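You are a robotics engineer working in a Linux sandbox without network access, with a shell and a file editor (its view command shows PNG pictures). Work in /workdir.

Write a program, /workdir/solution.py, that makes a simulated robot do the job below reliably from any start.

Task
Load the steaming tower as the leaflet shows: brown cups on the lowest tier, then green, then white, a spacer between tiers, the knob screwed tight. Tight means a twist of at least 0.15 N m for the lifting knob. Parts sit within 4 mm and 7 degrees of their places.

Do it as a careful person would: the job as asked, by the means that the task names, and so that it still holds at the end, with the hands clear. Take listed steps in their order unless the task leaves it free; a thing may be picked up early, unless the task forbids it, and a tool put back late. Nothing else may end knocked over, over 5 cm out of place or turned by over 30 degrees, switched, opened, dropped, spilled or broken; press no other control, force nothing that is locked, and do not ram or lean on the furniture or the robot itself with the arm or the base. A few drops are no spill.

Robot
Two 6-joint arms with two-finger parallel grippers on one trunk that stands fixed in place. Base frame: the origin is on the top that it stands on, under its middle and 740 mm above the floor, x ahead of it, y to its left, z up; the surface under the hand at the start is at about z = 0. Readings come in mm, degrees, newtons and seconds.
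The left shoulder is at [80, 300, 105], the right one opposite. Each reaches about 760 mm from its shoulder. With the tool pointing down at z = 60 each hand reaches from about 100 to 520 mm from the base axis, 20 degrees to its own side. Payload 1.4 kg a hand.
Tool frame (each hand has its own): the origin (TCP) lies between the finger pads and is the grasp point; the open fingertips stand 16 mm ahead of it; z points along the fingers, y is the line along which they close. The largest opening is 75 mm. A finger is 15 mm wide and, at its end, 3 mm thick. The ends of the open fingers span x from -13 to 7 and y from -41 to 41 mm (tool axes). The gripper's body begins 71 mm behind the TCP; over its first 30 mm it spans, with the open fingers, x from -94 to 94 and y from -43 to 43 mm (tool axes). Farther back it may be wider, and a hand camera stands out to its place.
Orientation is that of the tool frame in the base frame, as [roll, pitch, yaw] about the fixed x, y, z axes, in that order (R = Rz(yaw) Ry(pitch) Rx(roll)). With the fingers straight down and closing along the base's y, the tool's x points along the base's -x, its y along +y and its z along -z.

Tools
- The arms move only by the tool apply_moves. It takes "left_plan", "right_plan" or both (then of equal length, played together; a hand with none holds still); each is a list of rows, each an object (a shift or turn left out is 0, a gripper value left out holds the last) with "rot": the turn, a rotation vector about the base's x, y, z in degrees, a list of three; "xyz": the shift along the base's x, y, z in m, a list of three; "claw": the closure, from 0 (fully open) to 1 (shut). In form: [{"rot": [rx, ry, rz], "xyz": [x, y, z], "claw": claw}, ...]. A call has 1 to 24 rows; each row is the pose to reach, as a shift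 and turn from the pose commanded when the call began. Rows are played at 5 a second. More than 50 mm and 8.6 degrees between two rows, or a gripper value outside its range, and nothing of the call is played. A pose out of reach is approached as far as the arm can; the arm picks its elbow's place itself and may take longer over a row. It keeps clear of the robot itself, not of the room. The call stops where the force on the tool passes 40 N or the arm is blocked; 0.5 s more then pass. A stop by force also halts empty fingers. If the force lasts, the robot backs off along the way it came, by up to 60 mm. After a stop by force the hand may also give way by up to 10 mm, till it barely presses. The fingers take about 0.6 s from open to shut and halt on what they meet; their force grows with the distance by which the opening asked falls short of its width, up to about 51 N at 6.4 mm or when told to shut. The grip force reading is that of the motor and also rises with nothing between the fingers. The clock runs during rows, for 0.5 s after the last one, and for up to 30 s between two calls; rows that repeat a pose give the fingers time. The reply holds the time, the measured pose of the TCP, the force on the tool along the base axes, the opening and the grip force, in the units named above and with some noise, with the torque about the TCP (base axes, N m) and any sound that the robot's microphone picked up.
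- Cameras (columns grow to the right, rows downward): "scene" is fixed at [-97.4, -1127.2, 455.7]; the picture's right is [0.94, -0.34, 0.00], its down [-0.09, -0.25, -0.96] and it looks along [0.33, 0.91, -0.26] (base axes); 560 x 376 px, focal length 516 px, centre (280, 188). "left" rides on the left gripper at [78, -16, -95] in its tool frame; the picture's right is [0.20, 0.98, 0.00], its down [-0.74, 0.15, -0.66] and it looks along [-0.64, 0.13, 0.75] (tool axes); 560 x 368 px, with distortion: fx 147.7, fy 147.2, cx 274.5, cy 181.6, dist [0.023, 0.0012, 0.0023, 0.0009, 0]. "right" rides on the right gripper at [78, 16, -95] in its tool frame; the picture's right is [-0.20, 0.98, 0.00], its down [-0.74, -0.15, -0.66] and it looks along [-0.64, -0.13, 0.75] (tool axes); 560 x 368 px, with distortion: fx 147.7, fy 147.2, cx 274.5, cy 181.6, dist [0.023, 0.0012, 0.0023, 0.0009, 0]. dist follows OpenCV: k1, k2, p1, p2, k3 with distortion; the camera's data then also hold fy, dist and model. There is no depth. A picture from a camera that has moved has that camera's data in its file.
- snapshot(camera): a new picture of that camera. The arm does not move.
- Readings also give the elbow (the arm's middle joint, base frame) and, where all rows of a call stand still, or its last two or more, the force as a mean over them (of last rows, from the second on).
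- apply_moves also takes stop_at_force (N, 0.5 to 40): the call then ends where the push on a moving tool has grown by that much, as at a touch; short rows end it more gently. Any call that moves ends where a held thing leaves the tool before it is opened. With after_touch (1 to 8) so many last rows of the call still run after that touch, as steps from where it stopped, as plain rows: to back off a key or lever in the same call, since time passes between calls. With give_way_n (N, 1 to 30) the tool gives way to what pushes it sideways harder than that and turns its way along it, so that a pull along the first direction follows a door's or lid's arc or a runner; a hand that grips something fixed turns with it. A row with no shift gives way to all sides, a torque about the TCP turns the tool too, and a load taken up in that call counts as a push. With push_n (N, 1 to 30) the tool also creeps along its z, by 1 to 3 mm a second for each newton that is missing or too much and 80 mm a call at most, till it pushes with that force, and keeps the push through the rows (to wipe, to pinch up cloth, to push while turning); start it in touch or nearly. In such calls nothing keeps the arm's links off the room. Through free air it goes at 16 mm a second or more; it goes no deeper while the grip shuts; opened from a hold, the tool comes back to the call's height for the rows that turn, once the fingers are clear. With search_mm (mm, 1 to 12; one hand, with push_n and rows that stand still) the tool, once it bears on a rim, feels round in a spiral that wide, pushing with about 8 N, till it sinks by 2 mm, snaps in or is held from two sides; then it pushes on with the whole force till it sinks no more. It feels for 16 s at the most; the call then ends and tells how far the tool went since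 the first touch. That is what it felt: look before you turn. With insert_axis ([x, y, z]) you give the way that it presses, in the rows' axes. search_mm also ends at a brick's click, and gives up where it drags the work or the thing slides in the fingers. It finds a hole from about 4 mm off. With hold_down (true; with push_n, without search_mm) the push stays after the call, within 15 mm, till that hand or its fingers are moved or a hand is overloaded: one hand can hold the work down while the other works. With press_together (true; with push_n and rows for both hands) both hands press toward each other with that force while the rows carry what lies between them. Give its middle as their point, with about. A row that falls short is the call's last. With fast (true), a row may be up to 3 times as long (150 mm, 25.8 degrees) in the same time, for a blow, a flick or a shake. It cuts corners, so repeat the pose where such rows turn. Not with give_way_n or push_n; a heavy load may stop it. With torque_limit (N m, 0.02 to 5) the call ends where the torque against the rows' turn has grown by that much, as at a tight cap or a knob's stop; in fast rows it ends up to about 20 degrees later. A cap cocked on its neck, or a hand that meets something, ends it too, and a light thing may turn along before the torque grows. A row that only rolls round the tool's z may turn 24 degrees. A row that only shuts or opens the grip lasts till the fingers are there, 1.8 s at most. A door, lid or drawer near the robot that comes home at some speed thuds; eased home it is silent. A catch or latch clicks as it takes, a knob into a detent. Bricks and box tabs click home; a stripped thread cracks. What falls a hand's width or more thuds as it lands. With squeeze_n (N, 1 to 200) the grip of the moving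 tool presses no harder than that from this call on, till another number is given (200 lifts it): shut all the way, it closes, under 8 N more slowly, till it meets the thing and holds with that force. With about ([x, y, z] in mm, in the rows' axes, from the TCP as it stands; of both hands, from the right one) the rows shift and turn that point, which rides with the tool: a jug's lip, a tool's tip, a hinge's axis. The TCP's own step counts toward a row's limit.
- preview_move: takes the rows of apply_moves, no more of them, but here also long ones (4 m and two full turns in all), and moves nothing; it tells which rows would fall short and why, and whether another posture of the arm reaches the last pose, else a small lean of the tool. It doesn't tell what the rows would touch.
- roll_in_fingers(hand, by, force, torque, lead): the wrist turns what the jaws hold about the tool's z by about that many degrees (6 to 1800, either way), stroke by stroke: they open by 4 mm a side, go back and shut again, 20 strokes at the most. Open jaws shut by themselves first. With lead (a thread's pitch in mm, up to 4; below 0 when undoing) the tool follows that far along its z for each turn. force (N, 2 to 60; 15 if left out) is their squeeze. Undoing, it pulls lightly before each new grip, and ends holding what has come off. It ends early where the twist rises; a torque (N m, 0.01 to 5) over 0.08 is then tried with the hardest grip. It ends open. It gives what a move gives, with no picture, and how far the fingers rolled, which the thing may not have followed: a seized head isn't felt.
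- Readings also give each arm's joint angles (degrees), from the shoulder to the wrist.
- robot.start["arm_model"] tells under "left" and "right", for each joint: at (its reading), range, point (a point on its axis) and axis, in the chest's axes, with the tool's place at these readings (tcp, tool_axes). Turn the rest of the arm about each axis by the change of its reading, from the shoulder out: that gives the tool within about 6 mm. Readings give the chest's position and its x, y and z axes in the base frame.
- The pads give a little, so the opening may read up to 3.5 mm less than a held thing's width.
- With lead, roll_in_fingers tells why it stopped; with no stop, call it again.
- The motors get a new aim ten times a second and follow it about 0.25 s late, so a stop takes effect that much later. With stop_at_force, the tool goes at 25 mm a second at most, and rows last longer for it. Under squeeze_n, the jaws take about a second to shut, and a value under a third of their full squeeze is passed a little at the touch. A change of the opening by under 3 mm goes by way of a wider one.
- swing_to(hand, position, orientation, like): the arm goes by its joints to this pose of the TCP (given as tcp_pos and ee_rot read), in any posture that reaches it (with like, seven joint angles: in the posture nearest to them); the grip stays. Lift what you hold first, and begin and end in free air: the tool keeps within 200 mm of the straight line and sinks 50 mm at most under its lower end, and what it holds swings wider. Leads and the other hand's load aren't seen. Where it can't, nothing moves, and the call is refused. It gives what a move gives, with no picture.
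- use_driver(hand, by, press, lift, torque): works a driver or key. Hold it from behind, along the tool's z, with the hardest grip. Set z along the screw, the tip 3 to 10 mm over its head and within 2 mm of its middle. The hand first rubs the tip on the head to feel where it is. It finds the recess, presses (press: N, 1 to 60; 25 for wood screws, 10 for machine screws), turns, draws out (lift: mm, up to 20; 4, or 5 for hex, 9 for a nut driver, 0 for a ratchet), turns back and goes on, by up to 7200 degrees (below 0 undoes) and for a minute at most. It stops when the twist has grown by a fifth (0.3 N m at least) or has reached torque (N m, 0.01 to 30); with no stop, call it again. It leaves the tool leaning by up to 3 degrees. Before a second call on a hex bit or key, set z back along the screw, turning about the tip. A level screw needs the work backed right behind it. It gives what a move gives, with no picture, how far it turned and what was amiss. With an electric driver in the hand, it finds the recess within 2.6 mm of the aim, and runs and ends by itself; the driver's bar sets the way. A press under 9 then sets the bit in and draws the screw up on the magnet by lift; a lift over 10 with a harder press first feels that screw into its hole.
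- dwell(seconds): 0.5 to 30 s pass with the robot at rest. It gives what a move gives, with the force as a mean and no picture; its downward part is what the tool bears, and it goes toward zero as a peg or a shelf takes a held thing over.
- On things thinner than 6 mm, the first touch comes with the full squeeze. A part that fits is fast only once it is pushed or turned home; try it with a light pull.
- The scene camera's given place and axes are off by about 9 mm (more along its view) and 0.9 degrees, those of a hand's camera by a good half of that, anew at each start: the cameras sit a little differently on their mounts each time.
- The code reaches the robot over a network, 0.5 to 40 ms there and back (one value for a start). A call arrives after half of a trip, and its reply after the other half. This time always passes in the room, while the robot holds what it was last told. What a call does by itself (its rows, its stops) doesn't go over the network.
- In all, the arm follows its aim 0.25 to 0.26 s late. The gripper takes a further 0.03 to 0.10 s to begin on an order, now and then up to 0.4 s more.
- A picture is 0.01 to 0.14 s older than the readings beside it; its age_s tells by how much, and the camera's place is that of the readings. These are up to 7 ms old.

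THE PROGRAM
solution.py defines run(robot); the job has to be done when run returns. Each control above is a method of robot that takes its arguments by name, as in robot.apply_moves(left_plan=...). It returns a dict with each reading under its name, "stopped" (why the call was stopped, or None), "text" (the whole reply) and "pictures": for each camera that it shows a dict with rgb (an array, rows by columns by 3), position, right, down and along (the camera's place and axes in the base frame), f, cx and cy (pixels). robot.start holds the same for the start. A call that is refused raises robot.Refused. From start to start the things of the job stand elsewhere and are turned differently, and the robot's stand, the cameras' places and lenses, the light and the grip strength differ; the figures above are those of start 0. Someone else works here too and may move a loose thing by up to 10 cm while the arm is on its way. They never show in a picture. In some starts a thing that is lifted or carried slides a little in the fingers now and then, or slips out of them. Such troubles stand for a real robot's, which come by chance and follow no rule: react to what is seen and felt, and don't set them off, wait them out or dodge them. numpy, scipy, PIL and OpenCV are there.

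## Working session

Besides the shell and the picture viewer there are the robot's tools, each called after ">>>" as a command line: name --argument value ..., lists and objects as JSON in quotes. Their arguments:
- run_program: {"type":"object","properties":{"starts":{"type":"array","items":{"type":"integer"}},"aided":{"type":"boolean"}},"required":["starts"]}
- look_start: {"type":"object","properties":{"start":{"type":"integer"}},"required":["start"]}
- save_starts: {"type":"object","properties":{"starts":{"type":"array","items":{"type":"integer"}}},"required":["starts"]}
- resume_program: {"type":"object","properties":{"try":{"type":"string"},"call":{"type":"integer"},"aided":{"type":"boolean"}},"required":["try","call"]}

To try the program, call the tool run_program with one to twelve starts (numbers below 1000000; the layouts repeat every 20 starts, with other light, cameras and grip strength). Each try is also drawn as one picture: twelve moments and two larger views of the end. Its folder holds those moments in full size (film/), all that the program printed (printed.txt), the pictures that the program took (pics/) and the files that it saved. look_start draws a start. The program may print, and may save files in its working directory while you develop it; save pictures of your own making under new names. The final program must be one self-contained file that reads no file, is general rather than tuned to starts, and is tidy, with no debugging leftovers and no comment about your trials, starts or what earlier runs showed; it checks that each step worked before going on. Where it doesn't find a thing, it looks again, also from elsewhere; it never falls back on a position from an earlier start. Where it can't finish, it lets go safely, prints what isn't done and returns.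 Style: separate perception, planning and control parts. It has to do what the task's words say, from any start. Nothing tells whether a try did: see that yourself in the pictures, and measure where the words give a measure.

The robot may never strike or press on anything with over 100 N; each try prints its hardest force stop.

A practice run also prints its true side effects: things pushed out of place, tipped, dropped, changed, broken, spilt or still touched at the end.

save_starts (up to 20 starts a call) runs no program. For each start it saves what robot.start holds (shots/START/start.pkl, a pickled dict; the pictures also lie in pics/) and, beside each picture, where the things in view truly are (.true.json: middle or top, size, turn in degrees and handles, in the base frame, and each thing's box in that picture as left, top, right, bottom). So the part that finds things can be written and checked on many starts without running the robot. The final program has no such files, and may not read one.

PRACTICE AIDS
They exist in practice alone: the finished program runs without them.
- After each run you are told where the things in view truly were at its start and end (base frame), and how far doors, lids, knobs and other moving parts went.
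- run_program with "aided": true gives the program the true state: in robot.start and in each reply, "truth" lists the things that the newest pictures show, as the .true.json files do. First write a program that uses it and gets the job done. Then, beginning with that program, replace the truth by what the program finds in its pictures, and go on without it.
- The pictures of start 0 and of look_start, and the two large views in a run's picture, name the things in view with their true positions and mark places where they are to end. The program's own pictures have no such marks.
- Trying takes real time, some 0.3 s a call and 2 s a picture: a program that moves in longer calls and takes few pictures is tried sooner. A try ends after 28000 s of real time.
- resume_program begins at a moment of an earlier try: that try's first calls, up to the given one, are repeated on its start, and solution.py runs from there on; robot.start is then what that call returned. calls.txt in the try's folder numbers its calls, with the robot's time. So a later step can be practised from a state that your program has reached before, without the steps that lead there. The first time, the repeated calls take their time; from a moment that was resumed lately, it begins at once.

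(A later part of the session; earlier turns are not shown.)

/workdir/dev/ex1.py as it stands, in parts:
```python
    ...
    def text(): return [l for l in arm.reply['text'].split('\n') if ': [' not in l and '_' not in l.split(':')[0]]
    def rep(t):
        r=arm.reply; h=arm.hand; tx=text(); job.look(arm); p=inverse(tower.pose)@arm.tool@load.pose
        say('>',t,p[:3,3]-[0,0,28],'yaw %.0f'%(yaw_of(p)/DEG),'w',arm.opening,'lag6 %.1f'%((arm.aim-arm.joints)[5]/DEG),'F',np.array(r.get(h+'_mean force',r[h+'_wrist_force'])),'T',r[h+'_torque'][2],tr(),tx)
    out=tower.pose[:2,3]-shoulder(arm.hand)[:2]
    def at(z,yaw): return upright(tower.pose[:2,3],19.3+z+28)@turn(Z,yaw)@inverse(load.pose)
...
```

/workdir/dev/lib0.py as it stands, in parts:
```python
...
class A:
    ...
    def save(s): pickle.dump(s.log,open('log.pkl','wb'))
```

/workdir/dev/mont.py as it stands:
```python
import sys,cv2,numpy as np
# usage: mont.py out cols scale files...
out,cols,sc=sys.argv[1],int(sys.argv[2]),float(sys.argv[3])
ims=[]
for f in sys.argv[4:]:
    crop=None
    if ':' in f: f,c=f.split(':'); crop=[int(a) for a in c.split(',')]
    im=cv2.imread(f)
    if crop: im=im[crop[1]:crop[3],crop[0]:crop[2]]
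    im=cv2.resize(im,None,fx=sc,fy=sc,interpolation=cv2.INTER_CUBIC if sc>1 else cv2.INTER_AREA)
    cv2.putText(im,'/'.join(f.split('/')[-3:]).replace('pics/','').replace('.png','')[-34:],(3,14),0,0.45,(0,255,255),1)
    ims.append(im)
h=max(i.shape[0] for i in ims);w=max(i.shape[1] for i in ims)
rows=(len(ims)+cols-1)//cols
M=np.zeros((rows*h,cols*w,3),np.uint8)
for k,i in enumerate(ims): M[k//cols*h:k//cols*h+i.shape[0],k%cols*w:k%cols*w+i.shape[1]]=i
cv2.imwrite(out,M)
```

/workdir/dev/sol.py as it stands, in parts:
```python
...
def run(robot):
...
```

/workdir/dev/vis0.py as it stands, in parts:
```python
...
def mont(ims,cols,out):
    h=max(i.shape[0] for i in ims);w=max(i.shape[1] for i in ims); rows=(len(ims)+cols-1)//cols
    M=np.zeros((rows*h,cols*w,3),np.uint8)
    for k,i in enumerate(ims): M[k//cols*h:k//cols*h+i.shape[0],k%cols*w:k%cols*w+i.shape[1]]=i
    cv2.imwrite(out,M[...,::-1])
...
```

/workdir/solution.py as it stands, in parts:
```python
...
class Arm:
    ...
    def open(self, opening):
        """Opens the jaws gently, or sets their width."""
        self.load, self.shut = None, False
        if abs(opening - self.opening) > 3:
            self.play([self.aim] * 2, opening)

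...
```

View /workdir/dev/m323.png

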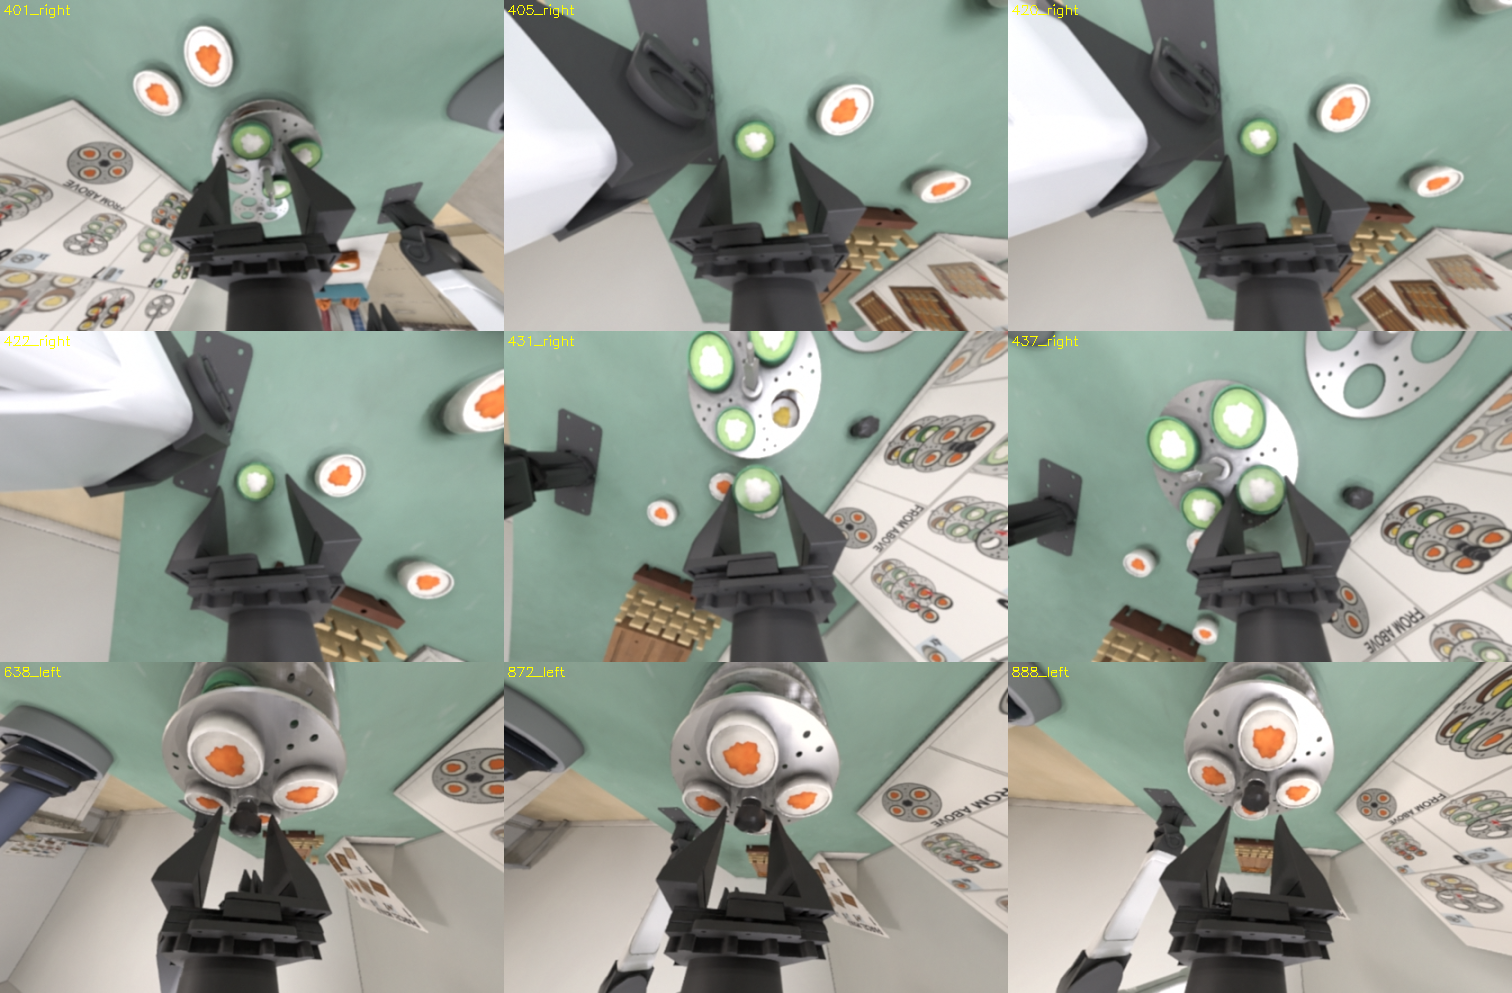

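>>> run_program --starts '[331,332,333,334,335,336,337,339,5403,7218,9107,12012]'

```text
start 331: the program ran to its end; ended at 1052 s after 714 calls; force stops 0; side effects: none; picture: runs/033_start331/film.png
truly, at the start (base frame, mm): tower base middle [300.0, 5.0, 66.0], turned -91.0 degrees; bean cake cup middle [334.0, -324.0, 13.0], turned 149.0 degrees; bean cake cup middle [166.0, -79.0, 13.0], turned -57.0 degrees; bean cake cup middle [506.0, -238.0, 13.0], turned 8.0 degrees; bean cake cup middle [417.0, -232.0, 13.0], turned -121.0 degrees; tier spacer middle [135.0, 13.0, 13.0], turned -59.0 degrees; cup tier middle [438.0, 200.0, 9.0], turned -78.0 degrees; pandan cake cup middle [225.0, -353.0, 13.0], turned -10.0 degrees; pandan cake cup middle [499.0, -147.0, 13.0], turned -27.0 degrees; pandan cake cup middle [335.0, -230.0, 13.0], turned 98.0 degrees; pandan cake cup middle [504.0, -333.0, 13.0], turned 73.0 degrees; cup tier middle [234.0, 338.0, 9.0], turned -98.0 degrees; shrimp cake cup middle [417.0, -315.0, 13.0], turned -74.0 degrees; shrimp cake cup middle [302.0, -152.0, 13.0], turned 80.0 degrees; shrimp cake cup middle [169.0, -247.0, 13.0], turned -20.0 degrees; shrimp cake cup middle [387.0, -140.0, 13.0], turned -161.0 degrees
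truly, at the end (base frame, mm): tower base middle [300.0, 5.0, 66.0], turned -91.0 degrees; bean cake cup middle [302.0, 55.0, 20.0], turned 52.0 degrees; bean cake cup middle [249.0, 4.0, 20.0], turned -9.0 degrees; cup tier middle [300.0, 5.0, 67.0], turned -91.0 degrees; pandan cake cup middle [300.0, 54.0, 63.0], turned -13.0 degrees; pandan cake cup middle [248.0, 5.0, 63.0], turned 104.0 degrees; pandan cake cup middle [349.0, 3.0, 63.0], turned 126.0 degrees; cup tier middle [300.0, 5.0, 110.0], turned -90.0 degrees; shrimp cake cup middle [349.0, 4.0, 106.0], turned -141.0 degrees; shrimp cake cup middle [250.0, 4.0, 106.0], turned 156.0 degrees; shrimp cake cup middle [300.0, -46.0, 106.0], turned 40.0 degrees; shrimp cake cup middle [300.0, 54.0, 106.0], turned 117.0 degrees; lifting knob middle [300.0, 5.0, 133.0], turned -99.0 degrees; end slat middle [333.0, -430.0, 15.0], turned 0.0 degrees; long slat middle [351.0, -484.0, 17.0], turned 1.0 degrees; long slat middle [347.0, -532.0, 17.0], turned 0.0 degrees
The tower is loaded and its knob is tight.

start 332: the program ran to its end; ended at 1060 s after 699 calls; force stops 0; side effects: none; picture: runs/033_start332/film.png
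truly, at the start (base frame, mm): tower base middle [313.0, 150.0, 66.0], turned -90.0 degrees; bean cake cup middle [335.0, -167.0, 13.0], turned 145.0 degrees; bean cake cup middle [137.0, 94.0, 13.0], turned -90.0 degrees; bean cake cup middle [499.0, -80.0, 13.0], turned 20.0 degrees; bean cake cup middle [417.0, -82.0, 13.0], turned -121.0 degrees; tier spacer middle [218.0, 260.0, 13.0], turned -109.0 degrees; cup tier middle [437.0, 352.0, 9.0], turned -80.0 degrees; pandan cake cup middle [132.0, -166.0, 13.0], turned 3.0 degrees; pandan cake cup middle [499.0, 3.0, 13.0], turned -27.0 degrees; pandan cake cup middle [335.0, -80.0, 13.0], turned 98.0 degrees; pandan cake cup middle [503.0, -170.0, 13.0], turned -21.0 degrees; tier spacer middle [304.0, 311.0, 13.0], turned -65.0 degrees; cup tier middle [287.0, 513.0, 9.0], turned -98.0 degrees; shrimp cake cup middle [422.0, -184.0, 13.0], turned -88.0 degrees; shrimp cake cup middle [315.0, 7.0, 13.0], turned 44.0 degrees; shrimp cake cup middle [186.0, 15.0, 13.0], turned -12.0 degrees
truly, at the end (base frame, mm): tower base middle [313.0, 150.0, 66.0], turned -90.0 degrees; bean cake cup middle [264.0, 151.0, 20.0], turned -42.0 degrees; bean cake cup middle [313.0, 101.0, 20.0], turned 156.0 degrees; cup tier middle [313.0, 150.0, 67.0], turned -91.0 degrees; pandan cake cup middle [263.0, 152.0, 63.0], turned 2.0 degrees; pandan cake cup middle [313.0, 200.0, 63.0], turned -68.0 degrees; pandan cake cup middle [312.0, 102.0, 63.0], turned 9.0 degrees; cup tier middle [313.0, 151.0, 110.0], turned 179.0 degrees; shrimp cake cup middle [311.0, 100.0, 106.0], turned -164.0 degrees; shrimp cake cup middle [264.0, 152.0, 106.0], turned 71.0 degrees; shrimp cake cup middle [362.0, 150.0, 106.0], turned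 25.0 degrees; shrimp cake cup middle [314.0, 200.0, 106.0], turned -27.0 degrees; lifting knob middle [313.0, 150.0, 133.0], turned -179.0 degrees; long slat middle [343.0, -430.0, 17.0], turned -1.0 degrees; long slat middle [347.0, -382.0, 17.0], turned 0.0 degrees; mould board middle [333.0, -600.0, 13.0], turned -90.0 degrees
The tower is loaded and its knob is tight.

start 333: the program ran to its end; ended at 1078 s after 711 calls; force stops 0; side effects: none; picture: runs/033_start333/film.png
truly, at the start (base frame, mm): tower base middle [238.0, 43.0, 66.0], turned 3.0 degrees; bean cake cup middle [335.0, -267.0, 13.0], turned 145.0 degrees; bean cake cup middle [253.0, -86.0, 13.0], turned -88.0 degrees; bean cake cup middle [507.0, -181.0, 13.0], turned 5.0 degrees; bean cake cup middle [417.0, -182.0, 13.0], turned -121.0 degrees; tier spacer middle [314.0, 172.0, 13.0], turned -111.0 degrees; cup tier middle [439.0, 235.0, 9.0], turned -81.0 degrees; pandan cake cup middle [180.0, -275.0, 13.0], turned 41.0 degrees; pandan cake cup middle [469.0, -22.0, 13.0], turned 2.0 degrees; pandan cake cup middle [335.0, -180.0, 13.0], turned 98.0 degrees; pandan cake cup middle [543.0, -274.0, 13.0], turned 79.0 degrees; tier spacer middle [261.0, 180.0, 13.0], turned -34.0 degrees; cup tier middle [410.0, 453.0, 9.0], turned -74.0 degrees; shrimp cake cup middle [464.0, -267.0, 13.0], turned -84.0 degrees; shrimp cake cup middle [335.0, -97.0, 13.0], turned 51.0 degrees; shrimp cake cup middle [144.0, -144.0, 13.0], turned -73.0 degrees
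truly, at the end (base frame, mm): tower base middle [239.0, 43.0, 66.0], turned 1.0 degrees; cup tier middle [239.0, 44.0, 67.0], turned -90.0 degrees; pandan cake cup middle [239.0, 93.0, 63.0], turned 17.0 degrees; cup tier middle [239.0, 44.0, 110.0], turned -178.0 degrees; shrimp cake cup middle [189.0, 41.0, 106.0], turned -45.0 degrees; shrimp cake cup middle [240.0, -6.0, 106.0], turned 104.0 degrees; shrimp cake cup middle [238.0, 93.0, 106.0], turned -146.0 degrees; shrimp cake cup middle [288.0, 45.0, 106.0], turned 102.0 degrees; lifting knob middle [239.0, 43.0, 133.0], turned -167.0 degrees; long slat middle [347.0, -482.0, 17.0], turned 0.0 degrees; long slat middle [351.0, -434.0, 17.0], turned 1.0 degrees; long slat middle [343.0, -530.0, 17.0], turned -1.0 degrees; end slat middle [333.0, -380.0, 15.0], turned 0.0 degrees; mould board middle [333.0, -700.0, 13.0], turned -90.0 degrees; folded orange t-shirt middle [266.0, 805.0, 31.0], turned -89.0 degrees; folded orange t-shirt middle [258.0, 797.0, 10.0], turned -91.0 degrees
The tower is loaded and its knob is tight.

start 334: the program ran to its end; ended at 1154 s after 746 calls; force stops 0; side effects: none; picture: runs/033_start334/film.png
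truly, at the start (base frame, mm): tower base middle [321.0, 43.0, 66.0], turned -89.0 degrees; bean cake cup middle [333.0, -302.0, 13.0], turned 151.0 degrees; bean cake cup middle [161.0, 22.0, 13.0], turned -104.0 degrees; bean cake cup middle [499.0, -180.0, 13.0], turned 20.0 degrees; bean cake cup middle [417.0, -182.0, 13.0], turned -121.0 degrees; tier spacer middle [235.0, 182.0, 13.0], turned -94.0 degrees; cup tier middle [438.0, 250.0, 9.0], turned -78.0 degrees; pandan cake cup middle [217.0, -280.0, 13.0], turned 36.0 degrees; pandan cake cup middle [499.0, -97.0, 13.0], turned -27.0 degrees; pandan cake cup middle [245.0, -92.0, 13.0], turned 73.0 degrees; pandan cake cup middle [628.0, -204.0, 13.0], turned 84.0 degrees; tier spacer middle [148.0, 112.0, 13.0], turned -60.0 degrees; cup tier middle [221.0, 391.0, 9.0], turned -78.0 degrees; shrimp cake cup middle [472.0, -273.0, 13.0], turned -69.0 degrees; shrimp cake cup middle [335.0, -97.0, 13.0], turned 51.0 degrees; shrimp cake cup middle [145.0, -135.0, 13.0], turned -57.0 degrees
truly, at the end (base frame, mm): tower base middle [320.0, 43.0, 66.0], turned -91.0 degrees; cup tier middle [320.0, 44.0, 67.0], turned -90.0 degrees; pandan cake cup middle [320.0, 95.0, 63.0], turned 158.0 degrees; cup tier middle [320.0, 43.0, 110.0], turned -92.0 degrees; shrimp cake cup middle [318.0, -7.0, 106.0], turned -26.0 degrees; shrimp cake cup middle [269.0, 45.0, 106.0], turned -124.0 degrees; shrimp cake cup middle [321.0, 93.0, 106.0], turned -90.0 degrees; shrimp cake cup middle [369.0, 42.0, 106.0], turned 66.0 degrees; lifting knob middle [320.0, 43.0, 133.0], turned -128.0 degrees; long slat middle [347.0, -482.0, 17.0], turned 0.0 degrees; long slat middle [343.0, -530.0, 17.0], turned -1.0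 degrees; long slat middle [351.0, -434.0, 17.0], turned 1.0 degrees; end slat middle [333.0, -380.0, 15.0], turned 0.0 degrees; mould board middle [333.0, -700.0, 13.0], turned -90.0 degrees; folded orange t-shirt middle [266.0, 805.0, 31.0], turned -89.0 degrees; folded orange t-shirt middle [258.0, 797.0, 10.0], turned -91.0 degrees
The tower is loaded and its knob is tight.

start 335: the program ran to its end; ended at 1064 s after 717 calls; force stops 0; side effects: none; picture: runs/033_start335/film.png
truly, at the start (base frame, mm): tower base middle [313.0, -150.0, 66.0], turned -90.0 degrees; bean cake cup middle [333.0, -481.0, 13.0], turned 140.0 degrees; bean cake cup middle [138.0, -168.0, 13.0], turned -52.0 degrees; bean cake cup middle [534.0, -393.0, 13.0], turned 5.0 degrees; bean cake cup middle [417.0, -382.0, 13.0], turned -121.0 degrees; tier spacer middle [307.0, -38.0, 13.0], turned 3.0 degrees; cup tier middle [438.0, 50.0, 9.0], turned -78.0 degrees; pandan cake cup middle [146.0, -388.0, 13.0], turned -21.0 degrees; pandan cake cup middle [454.0, -210.0, 13.0], turned 2.0 degrees; pandan cake cup middle [335.0, -380.0, 13.0], turned 98.0 degrees; pandan cake cup middle [516.0, -499.0, 13.0], turned -19.0 degrees; tier spacer middle [252.0, -30.0, 13.0], turned -123.0 degrees; cup tier middle [341.0, 219.0, 9.0], turned -127.0 degrees; shrimp cake cup middle [435.0, -478.0, 13.0], turned -82.0 degrees; shrimp cake cup middle [281.0, -292.0, 13.0], turned 40.0 degrees; shrimp cake cup middle [234.0, -397.0, 13.0], turned -30.0 degrees
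truly, at the end (base frame, mm): tower base middle [312.0, -150.0, 66.0], turned -91.0 degrees; bean cake cup middle [263.0, -149.0, 20.0], turned -109.0 degrees; bean cake cup middle [313.0, -100.0, 20.0], turned -70.0 degrees; tier spacer middle [313.0, -150.0, 89.0], turned -55.0 degrees; cup tier middle [312.0, -150.0, 67.0], turned -92.0 degrees; pandan cake cup middle [261.0, -149.0, 63.0], turned -8.0 degrees; pandan cake cup middle [363.0, -151.0, 63.0], turned -53.0 degrees; pandan cake cup middle [314.0, -99.0, 63.0], turned 149.0 degrees; cup tier middle [312.0, -150.0, 110.0], turned 179.0 degrees; shrimp cake cup middle [262.0, -149.0, 106.0], turned -16.0 degrees; shrimp cake cup middle [312.0, -200.0, 106.0], turned 129.0 degrees; shrimp cake cup middle [361.0, -152.0, 106.0], turned 21.0 degrees; shrimp cake cup middle [313.0, -101.0, 106.0], turned -133.0 degrees; lifting knob middle [312.0, -150.0, 133.0], turned -25.0 degrees; end slat middle [333.0, -580.0, 15.0], turned 0.0 degrees; long slat middle [351.0, -634.0, 17.0], turned 1.0 degrees
Step 2: the brown cup is not seen on its seat.
Step 8: the hand does not get to its place.
Step 11: the spacer is not where it was.
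Step 11: the spacer is not where it was.
The tower is loaded and its knob is tight.

start 336: the program ran to its end; ended at 1056 s after 705 calls; force stops 0; side effects: none; picture: runs/033_start336/film.png
truly, at the start (base frame, mm): tower base middle [308.0, -47.0, 66.0], turned -89.0 degrees; bean cake cup middle [335.0, -367.0, 13.0], turned 145.0 degrees; bean cake cup middle [173.0, -138.0, 13.0], turned -62.0 degrees; bean cake cup middle [507.0, -287.0, 13.0], turned -7.0 degrees; bean cake cup middle [417.0, -282.0, 13.0], turned -121.0 degrees; tier spacer middle [135.0, -67.0, 13.0], turned -122.0 degrees; cup tier middle [438.0, 150.0, 9.0], turned -78.0 degrees; pandan cake cup middle [162.0, -305.0, 13.0], turned -27.0 degrees; pandan cake cup middle [499.0, -197.0, 13.0], turned -27.0 degrees; pandan cake cup middle [335.0, -280.0, 13.0], turned 98.0 degrees; pandan cake cup middle [519.0, -399.0, 13.0], turned 77.0 degrees; tier spacer middle [249.0, 65.0, 13.0], turned -121.0 degrees; cup tier middle [262.0, 314.0, 9.0], turned -105.0 degrees; shrimp cake cup middle [423.0, -383.0, 13.0], turned -62.0 degrees; shrimp cake cup middle [325.0, -180.0, 13.0], turned 27.0 degrees; shrimp cake cup middle [250.0, -287.0, 13.0], turned -44.0 degrees
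truly, at the end (base frame, mm): tower base middle [308.0, -47.0, 66.0], turned -89.0 degrees; bean cake cup middle [308.0, 4.0, 20.0], turned -146.0 degrees; bean cake cup middle [258.0, -48.0, 20.0], turned -133.0 degrees; cup tier middle [308.0, -47.0, 110.0], turned 1.0 degrees; pandan cake cup middle [306.0, 2.0, 63.0], turned 123.0 degrees; pandan cake cup middle [257.0, -49.0, 63.0], turned 78.0 degrees; pandan cake cup middle [359.0, -45.0, 63.0], turned 138.0 degrees; pandan cake cup middle [310.0, -98.0, 63.0], turned -86.0 degrees; cup tier middle [308.0, -47.0, 67.0], turned -88.0 degrees; shrimp cake cup middle [357.0, -46.0, 106.0], turned 89.0 degrees; shrimp cake cup middle [306.0, 2.0, 106.0], turned -153.0 degrees; shrimp cake cup middle [308.0, -98.0, 106.0], turned -6.0 degrees; shrimp cake cup middle [257.0, -49.0, 106.0], turned -137.0 degrees; lifting knob middle [308.0, -47.0, 133.0], turned 29.0 degrees; end slat middle [333.0, -480.0, 15.0], turned 0.0 degrees; long slat middle [351.0, -534.0, 17.0], turned 1.0 degrees
Step 6: the tier or the tower has moved.
The tower is loaded and its knob is tight.

start 337: the program ran to its end; ended at 1008 s after 690 calls; force stops 0; side effects: none; picture: runs/033_start337/film.png
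truly, at the start (base frame, mm): tower base middle [313.0, -50.0, 66.0], turned -90.0 degrees; bean cake cup middle [335.0, -367.0, 13.0], turned 145.0 degrees; bean cake cup middle [156.0, -84.0, 13.0], turned -57.0 degrees; bean cake cup middle [499.0, -280.0, 13.0], turned 20.0 degrees; bean cake cup middle [417.0, -282.0, 13.0], turned -121.0 degrees; tier spacer middle [266.0, 73.0, 13.0], turned -125.0 degrees; cup tier middle [438.0, 150.0, 9.0], turned -78.0 degrees; pandan cake cup middle [242.0, -408.0, 13.0], turned 0.0 degrees; pandan cake cup middle [493.0, -183.0, 13.0], turned -162.0 degrees; pandan cake cup middle [335.0, -280.0, 13.0], turned 98.0 degrees; pandan cake cup middle [584.0, -306.0, 13.0], turned 66.0 degrees; tier spacer middle [198.0, 117.0, 13.0], turned -100.0 degrees; cup tier middle [252.0, 263.0, 9.0], turned -73.0 degrees; shrimp cake cup middle [481.0, -391.0, 13.0], turned -91.0 degrees; shrimp cake cup middle [320.0, -186.0, 13.0], turned 52.0 degrees; shrimp cake cup middle [227.0, -203.0, 13.0], turned 81.0 degrees
truly, at the end (base frame, mm): tower base middle [311.0, -51.0, 66.0], turned -94.0 degrees; bean cake cup middle [261.0, -49.0, 20.0], turned -84.0 degrees; bean cake cup middle [313.0, -2.0, 20.0], turned 83.0 degrees; bean cake cup middle [360.0, -55.0, 20.0], turned -85.0 degrees; cup tier middle [311.0, -51.0, 67.0], turned -91.0 degrees; pandan cake cup middle [312.0, -3.0, 63.0], turned 77.0 degrees; pandan cake cup middle [260.0, -51.0, 63.0], turned 99.0 degrees; pandan cake cup middle [360.0, -53.0, 63.0], turned 128.0 degrees; pandan cake cup middle [309.0, -101.0, 63.0], turned 163.0 degrees; cup tier middle [311.0, -52.0, 110.0], turned 175.0 degrees; shrimp cake cup middle [315.0, -3.0, 106.0],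 turned -29.0 degrees; shrimp cake cup middle [359.0, -57.0, 106.0], turned 33.0 degrees; shrimp cake cup middle [261.0, -48.0, 106.0], turned 136.0 degrees; shrimp cake cup middle [306.0, -102.0, 106.0], turned -156.0 degrees; lifting knob middle [311.0, -51.0, 133.0], turned 157.0 degrees; end slat middle [333.0, -480.0, 15.0], turned 0.0 degrees
The tower is loaded and its knob is tight.

start 339: the program ran to its end; ended at 1028 s after 677 calls; force stops 0; side effects: none; picture: runs/033_start339/film.png
truly, at the start (base frame, mm): tower base middle [228.0, -56.0, 66.0], turned 89.0 degrees; bean cake cup middle [335.0, -367.0, 13.0], turned 145.0 degrees; bean cake cup middle [208.0, -189.0, 13.0], turned -101.0 degrees; bean cake cup middle [524.0, -286.0, 13.0], turned 12.0 degrees; bean cake cup middle [417.0, -282.0, 13.0], turned -121.0 degrees; tier spacer middle [274.0, 67.0, 13.0], turned -52.0 degrees; cup tier middle [432.0, 141.0, 9.0], turned -84.0 degrees; pandan cake cup middle [156.0, -287.0, 13.0], turned -19.0 degrees; pandan cake cup middle [499.0, -197.0, 13.0], turned -27.0 degrees; pandan cake cup middle [335.0, -280.0, 13.0], turned 98.0 degrees; pandan cake cup middle [540.0, -385.0, 13.0], turned 78.0 degrees; tier spacer middle [178.0, 86.0, 13.0], turned -56.0 degrees; cup tier middle [274.0, 311.0, 9.0], turned -105.0 degrees; shrimp cake cup middle [456.0, -365.0, 13.0], turned -89.0 degrees; shrimp cake cup middle [335.0, -197.0, 13.0], turned 51.0 degrees; shrimp cake cup middle [248.0, -284.0, 13.0], turned -45.0 degrees
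truly, at the end (base frame, mm): tower base middle [227.0, -56.0, 66.0], turned 83.0 degrees; bean cake cup middle [177.0, -50.0, 20.0], turned 5.0 degrees; cup tier middle [227.0, -56.0, 67.0], turned 172.0 degrees; pandan cake cup middle [177.0, -50.0, 63.0], turned 123.0 degrees; pandan cake cup middle [219.0, -106.0, 63.0], turned 126.0 degrees; pandan cake cup middle [234.0, -5.0, 63.0], turned 150.0 degrees; pandan cake cup middle [275.0, -64.0, 63.0], turned 18.0 degrees; cup tier middle [227.0, -56.0, 110.0], turned -99.0 degrees; shrimp cake cup middle [177.0, -50.0, 106.0], turned -45.0 degrees; shrimp cake cup middle [277.0, -63.0, 106.0], turned 71.0 degrees; shrimp cake cup middle [219.0, -106.0, 106.0], turned -9.0 degrees; shrimp cake cup middle [234.0, -7.0, 106.0], turned -160.0 degrees; lifting knob middle [227.0, -56.0, 133.0], turned -177.0 degrees; end slat middle [333.0, -480.0, 15.0], turned 0.0 degrees; long slat middle [351.0, -534.0, 17.0], turned 1.0 degrees; long slat middle [347.0, -582.0, 17.0], turned 0.0 degrees
The tower is loaded and its knob is tight.

start 5403: the program ran to its end; ended at 1042 s after 718 calls; force stops 0; side effects: none; picture: runs/033_start5403/film.png
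truly, at the start (base frame, mm): tower base middle [322.0, -53.0, 66.0], turned -89.0 degrees; bean cake cup middle [335.0, -367.0, 13.0], turned 145.0 degrees; bean cake cup middle [190.0, -188.0, 13.0], turned -107.0 degrees; bean cake cup middle [499.0, -280.0, 13.0], turned 20.0 degrees; bean cake cup middle [417.0, -282.0, 13.0], turned -121.0 degrees; tier spacer middle [216.0, 72.0, 13.0], turned -56.0 degrees; cup tier middle [408.0, 151.0, 9.0], turned -73.0 degrees; pandan cake cup middle [149.0, -346.0, 13.0], turned -9.0 degrees; pandan cake cup middle [499.0, -197.0, 13.0], turned -27.0 degrees; pandan cake cup middle [335.0, -280.0, 13.0], turned 98.0 degrees; pandan cake cup middle [532.0, -390.0, 13.0], turned 44.0 degrees; cup tier middle [293.0, 367.0, 9.0], turned 2.0 degrees; shrimp cake cup middle [424.0, -400.0, 13.0], turned -98.0 degrees; shrimp cake cup middle [335.0, -197.0, 13.0], turned 51.0 degrees; shrimp cake cup middle [245.0, -304.0, 13.0], turned -44.0 degrees; shrimp cake cup middle [417.0, -195.0, 13.0], turned -168.0 degrees
truly, at the end (base frame, mm): tower base middle [322.0, -53.0, 66.0], turned -90.0 degrees; bean cake cup middle [273.0, -54.0, 20.0], turned -125.0 degrees; cup tier middle [321.0, -53.0, 110.0], turned -1.0 degrees; pandan cake cup middle [320.0, -5.0, 63.0], turned 143.0 degrees; pandan cake cup middle [270.0, -55.0, 63.0], turned -165.0 degrees; cup tier middle [321.0, -54.0, 67.0], turned -89.0 degrees; shrimp cake cup middle [271.0, -53.0, 106.0], turned -32.0 degrees; shrimp cake cup middle [370.0, -55.0, 106.0], turned 21.0 degrees; shrimp cake cup middle [320.0, -104.0, 106.0], turned 0.0 degrees; shrimp cake cup middle [323.0, -5.0, 106.0], turned 138.0 degrees; lifting knob middle [322.0, -53.0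, 133.0], turned -125.0 degrees; end slat middle [333.0, -480.0, 15.0], turned 0.0 degrees; long slat middle [351.0, -534.0, 17.0], turned 1.0 degrees; long slat middle [347.0, -582.0, 17.0], turned 0.0 degrees; long slat middle [343.0, -630.0, 17.0], turned -1.0 degrees; folded orange t-shirt middle [266.0, 705.0, 31.0], turned -89.0 degrees
Step 10: the hand does not get to its place.
The tower is loaded and its knob is tight.

start 7218: the program ran to its end; ended at 1058 s after 729 calls; force stops 0; side effects: none; picture: runs/033_start7218/film.png
truly, at the start (base frame, mm): tower base middle [337.0, -54.0, 66.0], turned -93.0 degrees; bean cake cup middle [335.0, -377.0, 13.0], turned -43.0 degrees; bean cake cup middle [168.0, -175.0, 13.0], turned -76.0 degrees; bean cake cup middle [499.0, -280.0, 13.0], turned 20.0 degrees; bean cake cup middle [417.0, -282.0, 13.0], turned -121.0 degrees; tier spacer middle [142.0, -18.0, 13.0], turned -99.0 degrees; cup tier middle [402.0, 149.0, 9.0], turned -83.0 degrees; pandan cake cup middle [202.0, -398.0, 13.0], turned 15.0 degrees; pandan cake cup middle [499.0, -197.0, 13.0], turned -27.0 degrees; pandan cake cup middle [335.0, -277.0, 13.0], turned 93.0 degrees; pandan cake cup middle [605.0, -330.0, 13.0], turned 92.0 degrees; tier spacer middle [144.0, 96.0, 13.0], turned 55.0 degrees; cup tier middle [219.0, 350.0, 9.0], turned 179.0 degrees; shrimp cake cup middle [463.0, -379.0, 13.0], turned -42.0 degrees; shrimp cake cup middle [299.0, -193.0, 13.0], turned 59.0 degrees; shrimp cake cup middle [205.0, -263.0, 13.0], turned -71.0 degrees
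truly, at the end (base frame, mm): tower base middle [337.0, -55.0, 66.0], turned -100.0 degrees; bean cake cup middle [287.0, -47.0, 20.0], turned 82.0 degrees; bean cake cup middle [344.0, -6.0, 20.0], turned 79.0 degrees; cup tier middle [337.0, -55.0, 110.0], turned -10.0 degrees; pandan cake cup middle [288.0, -45.0, 63.0], turned -150.0 degrees; pandan cake cup middle [346.0, -6.0, 63.0], turned -25.0 degrees; cup tier middle [337.0, -54.0, 67.0], turned -100.0 degrees; shrimp cake cup middle [329.0, -104.0, 106.0], turned 1.0 degrees; shrimp cake cup middle [387.0, -64.0, 106.0], turned 49.0 degrees; shrimp cake cup middle [287.0, -48.0, 106.0], turned -14.0 degrees; shrimp cake cup middle [344.0, -7.0, 106.0], turned 129.0 degrees; lifting knob middle [337.0, -55.0, 133.0], turned -148.0 degrees; end slat middle [333.0, -480.0, 15.0], turned 0.0 degrees; long slat middle [351.0, -534.0, 17.0], turned 1.0 degrees; long slat middle [347.0, -582.0, 17.0], turned 0.0 degrees; long slat middle [343.0, -630.0, 17.0], turned -1.0 degrees
The tower is loaded and its knob is tight.

start 9107: the program ran to its end; ended at 1137 s after 773 calls; force stops 0; side effects: none; picture: runs/033_start9107/film.png
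truly, at the start (base frame, mm): tower base middle [351.0, -160.0, 66.0], turned -89.0 degrees; bean cake cup middle [335.0, -467.0, 13.0], turned 145.0 degrees; bean cake cup middle [202.0, -238.0, 13.0], turned -98.0 degrees; bean cake cup middle [499.0, -380.0, 13.0], turned 20.0 degrees; bean cake cup middle [417.0, -382.0, 13.0], turned -121.0 degrees; tier spacer middle [186.0, -71.0, 13.0], turned -68.0 degrees; cup tier middle [433.0, 49.0, 9.0], turned -82.0 degrees; pandan cake cup middle [246.0, -500.0, 13.0], turned -29.0 degrees; pandan cake cup middle [499.0, -297.0, 13.0], turned -27.0 degrees; pandan cake cup middle [337.0, -378.0, 13.0], turned 89.0 degrees; pandan cake cup middle [595.0, -425.0, 13.0], turned 50.0 degrees; tier spacer middle [225.0, -17.0, 13.0], turned -99.0 degrees; cup tier middle [267.0, 172.0, 9.0], turned -141.0 degrees; shrimp cake cup middle [508.0, -461.0, 13.0], turned -86.0 degrees; shrimp cake cup middle [335.0, -297.0, 13.0], turned 51.0 degrees; shrimp cake cup middle [202.0, -320.0, 13.0], turned -38.0 degrees
truly, at the end (base frame, mm): tower base middle [349.0, -160.0, 66.0], turned -90.0 degrees; bean cake cup middle [348.0, -110.0, 20.0], turned -145.0 degrees; bean cake cup middle [300.0, -160.0, 20.0], turned 21.0 degrees; cup tier middle [350.0, -160.0, 110.0], turned 90.0 degrees; pandan cake cup middle [299.0, -159.0, 63.0], turned 45.0 degrees; pandan cake cup middle [351.0, -110.0, 63.0], turned 140.0 degrees; cup tier middle [350.0, -161.0, 67.0], turned 179.0 degrees; shrimp cake cup middle [401.0, -162.0, 106.0], turned -26.0 degrees; shrimp cake cup middle [348.0, -211.0, 106.0], turned 111.0 degrees; shrimp cake cup middle [350.0, -110.0, 106.0], turned 33.0 degrees; shrimp cake cup middle [298.0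, -160.0, 106.0], turned -139.0 degrees; lifting knob middle [349.0, -160.0, 133.0], turned 152.0 degrees; folded orange t-shirt middle [266.0, 605.0, 31.0], turned -89.0 degrees; folded orange t-shirt middle [258.0, 597.0, 10.0], turned -91.0 degrees; end slat middle [333.0, -580.0, 15.0], turned 0.0 degrees; long slat middle [351.0, -634.0, 17.0], turned 1.0 degrees
Step 2: the brown cup does not reach its seat.
Step 6: the tier has left the fingers.
Step 16: the white cup has left the fingers.
The tower is loaded and its knob is tight.

start 12012: the program ran to its end; ended at 1055 s after 695 calls; force stops 0; side effects: none; picture: runs/033_start12012/film.png
truly, at the start (base frame, mm): tower base middle [313.0, 150.0, 66.0], turned -90.0 degrees; bean cake cup middle [335.0, -167.0, 13.0], turned 145.0 degrees; bean cake cup middle [137.0, 94.0, 13.0], turned -90.0 degrees; bean cake cup middle [499.0, -80.0, 13.0], turned 20.0 degrees; bean cake cup middle [417.0, -82.0, 13.0], turned -121.0 degrees; tier spacer middle [218.0, 260.0, 13.0], turned -109.0 degrees; cup tier middle [437.0, 352.0, 9.0], turned -80.0 degrees; pandan cake cup middle [132.0, -166.0, 13.0], turned 3.0 degrees; pandan cake cup middle [499.0, 3.0, 13.0], turned -27.0 degrees; pandan cake cup middle [335.0, -80.0, 13.0], turned 98.0 degrees; pandan cake cup middle [503.0, -170.0, 13.0], turned -21.0 degrees; tier spacer middle [304.0, 311.0, 13.0], turned -65.0 degrees; cup tier middle [287.0, 513.0, 9.0], turned -98.0 degrees; shrimp cake cup middle [422.0, -184.0, 13.0], turned -88.0 degrees; shrimp cake cup middle [315.0, 7.0, 13.0], turned 44.0 degrees; shrimp cake cup middle [186.0, 15.0, 13.0], turned -12.0 degrees
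truly, at the end (base frame, mm): tower base middle [313.0, 150.0, 66.0], turned -90.0 degrees; bean cake cup middle [263.0, 150.0, 20.0], turned -51.0 degrees; bean cake cup middle [313.0, 100.0, 20.0], turned 156.0 degrees; cup tier middle [313.0, 150.0, 67.0], turned -91.0 degrees; pandan cake cup middle [312.0, 201.0, 63.0], turned -79.0 degrees; pandan cake cup middle [264.0, 151.0, 63.0], turned 2.0 degrees; pandan cake cup middle [312.0, 99.0, 63.0], turned 9.0 degrees; cup tier middle [313.0, 150.0, 110.0], turned 177.0 degrees; shrimp cake cup middle [309.0, 101.0, 106.0], turned 67.0 degrees; shrimp cake cup middle [263.0, 153.0, 106.0], turned 49.0 degrees; shrimp cake cup middle [364.0, 148.0, 106.0], turned 31.0 degrees; shrimp cake cup middle [316.0, 199.0, 106.0], turned -28.0 degrees; lifting knob middle [313.0, 150.0, 133.0], turned 174.0 degrees; long slat middle [343.0, -430.0, 17.0], turned -1.0 degrees; long slat middle [347.0, -382.0, 17.0], turned 0.0 degrees; mould board middle [333.0, -600.0, 13.0], turned -90.0 degrees
The tower is loaded and its knob is tight.
```

```bash
cd /workdir; python - <<'E'
import glob
from PIL import Image, ImageDraw
fs=[sorted(glob.glob(d+'/film/11_*.png'))[0] for d in sorted(glob.glob('runs/033_*'))]
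ims=[Image.open(f).convert('RGB') for f in fs]
w,h=480,300
M=Image.new('RGB',(4*w,3*h))
for k,(f,im) in enumerate(zip(fs,ims)):
    im=im.resize((w,h),Image.LANCZOS); ImageDraw.Draw(im).text((4,4),f.split('/')[1],fill=(255,0,0))
    M.paste(im,(k%4*w,k//4*h))
M.save('dev/ends_033.png')
E
grep -H "Step\|Not done" runs/03[23]_*/printed.txt; for d in runs/03[23]_*; do cmp -s $d/solution.py solution.py || echo differs $d; done
grep -n "open(\|truth\|np.load\|pickle\|imwrite\|imread\|\.save\|print(" solution.py; grep -n -i "start [0-9]\|trial\|earlier\|debug\|TODO" solution.py; sed -n 1,40p solution.py
```

```text
runs/032_start321/printed.txt:Step 9: the green cup has left the fingers.
runs/032_start321/printed.txt:Step 12: the tier has left the fingers.
runs/032_start323/printed.txt:Step 2: the brown cup has left the fingers.
runs/032_start323/printed.txt:Step 2: the fingers missed the fallen brown cup.
runs/032_start323/printed.txt:Step 10: the hand does not get to its place.
runs/032_start327/printed.txt:Step 1: the brown cup is not seen on its seat.
runs/032_start327/printed.txt:Step 5: the spacer has left the fingers.
runs/032_start328/printed.txt:Step 10: no clear way was found.
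runs/032_start330/printed.txt:Step 1: the brown cup has left the fingers.
runs/032_start330/printed.txt:Step 2: the brown cup has left the fingers.
runs/032_start338/printed.txt:Step 6: the tier has left the fingers.
runs/033_start335/printed.txt:Step 2: the brown cup is not seen on its seat.
runs/033_start335/printed.txt:Step 8: the hand does not get to its place.
runs/033_start335/printed.txt:Step 11: the spacer is not where it was.
runs/033_start335/printed.txt:Step 11: the spacer is not where it was.
runs/033_start336/printed.txt:Step 6: the tier or the tower has moved.
runs/033_start5403/printed.txt:Step 10: the hand does not get to its place.
runs/033_start9107/printed.txt:Step 2: the brown cup does not reach its seat.
runs/033_start9107/printed.txt:Step 6: the tier has left the fingers.
runs/033_start9107/printed.txt:Step 16: the white cup has left the fingers.
756:    def is_open(self, points):
1162:        score *= world.room.is_open(carry(frame, points))
1189:            if score > 0.43 and world.room.is_open(middle_of(kind, pose)[None])[0]]
1907:    def open(self, opening):
1915:            self.open(max(self.opening, GRIPS["spacer"].width) + RELEASE + 1)
2048:        arm.open(grip.opening)
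2125:        arm.open(grip.opening)
2154:        arm.open(grip.opening)
2288:            arm.open(grip.opening)
2296:        arm.open(grip.opening)
2373:                print(f"Step {step + 1}: {hitch}.")
2404:        print(f"Survey: {hitch}.")
2407:        print(f"Not done: {', '.join(job.undone())}." if job.undone() else "The tower is loaded and its knob is tight.")
"""Loads the steaming tower: cups, spacers and tiers in the leaflet's order, then the knob.

Lengths are in mm, angles in radians, poses are 4 x 4 matrices in the base frame.
The file has five parts: models, perception, planning, control and the job itself.
"""
import collections
import contextlib
import copy
import functools
import itertools
from dataclasses import dataclass, field

import cv2
import numpy as np
from scipy import ndimage
from scipy.optimize import least_squares
from scipy.spatial import ConvexHull
from scipy.spatial.transform import Rotation

# ======================================================================================
# Models: geometry, the parts, the arms
# ======================================================================================

DEG = np.pi / 180
QUARTER = np.pi / 2
X, Y, Z = range(3)


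def turn(axis, angle):
    """The pose (or array of poses) turned about a coordinate axis."""
    angle = np.asarray(angle, float)
    pose = np.zeros(angle.shape + (4, 4))
    i, j = (axis + 1) % 3, (axis + 2) % 3
    pose[..., axis, axis] = pose[..., 3, 3] = 1
    pose[..., i, i] = pose[..., j, j] = np.cos(angle)
    pose[..., j, i] = np.sin(angle)
    pose[..., i, j] = -pose[..., j, i]
    return pose
```

View /workdir/dev/ends_033.png

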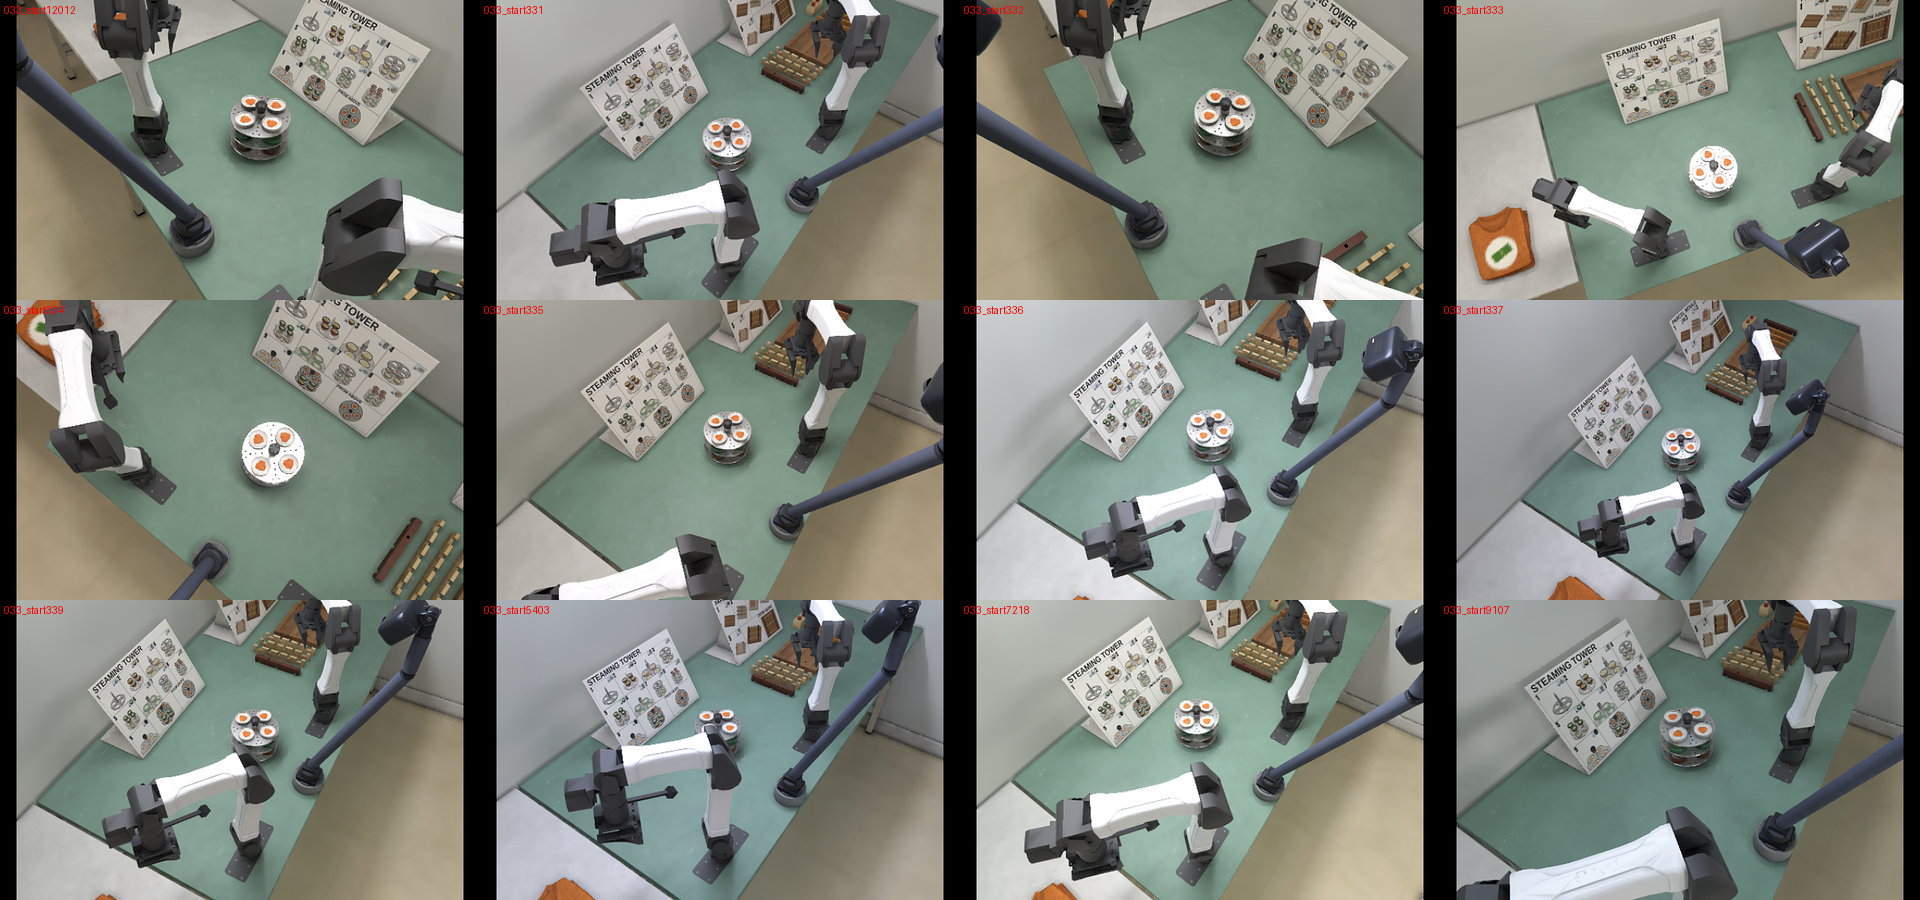

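```bash
cd /workdir/runs; python - <<'E'
import glob,subprocess
fs=[]
for d in ('032_start327','033_start335','033_start9107'):
    p=[f for f in sorted(glob.glob(d+'/pics/*.png')) if 85<=int(f.split('/')[-1][:3])<=290]
    fs+= [p[int(i*(len(p)-1)/11)] for i in range(12)]
subprocess.run(['python','../dev/mont.py','../dev/mbrown.png','6','0.8']+[f+':80,0,480,260' for f in fs])
E
```

```text
(no output)
```

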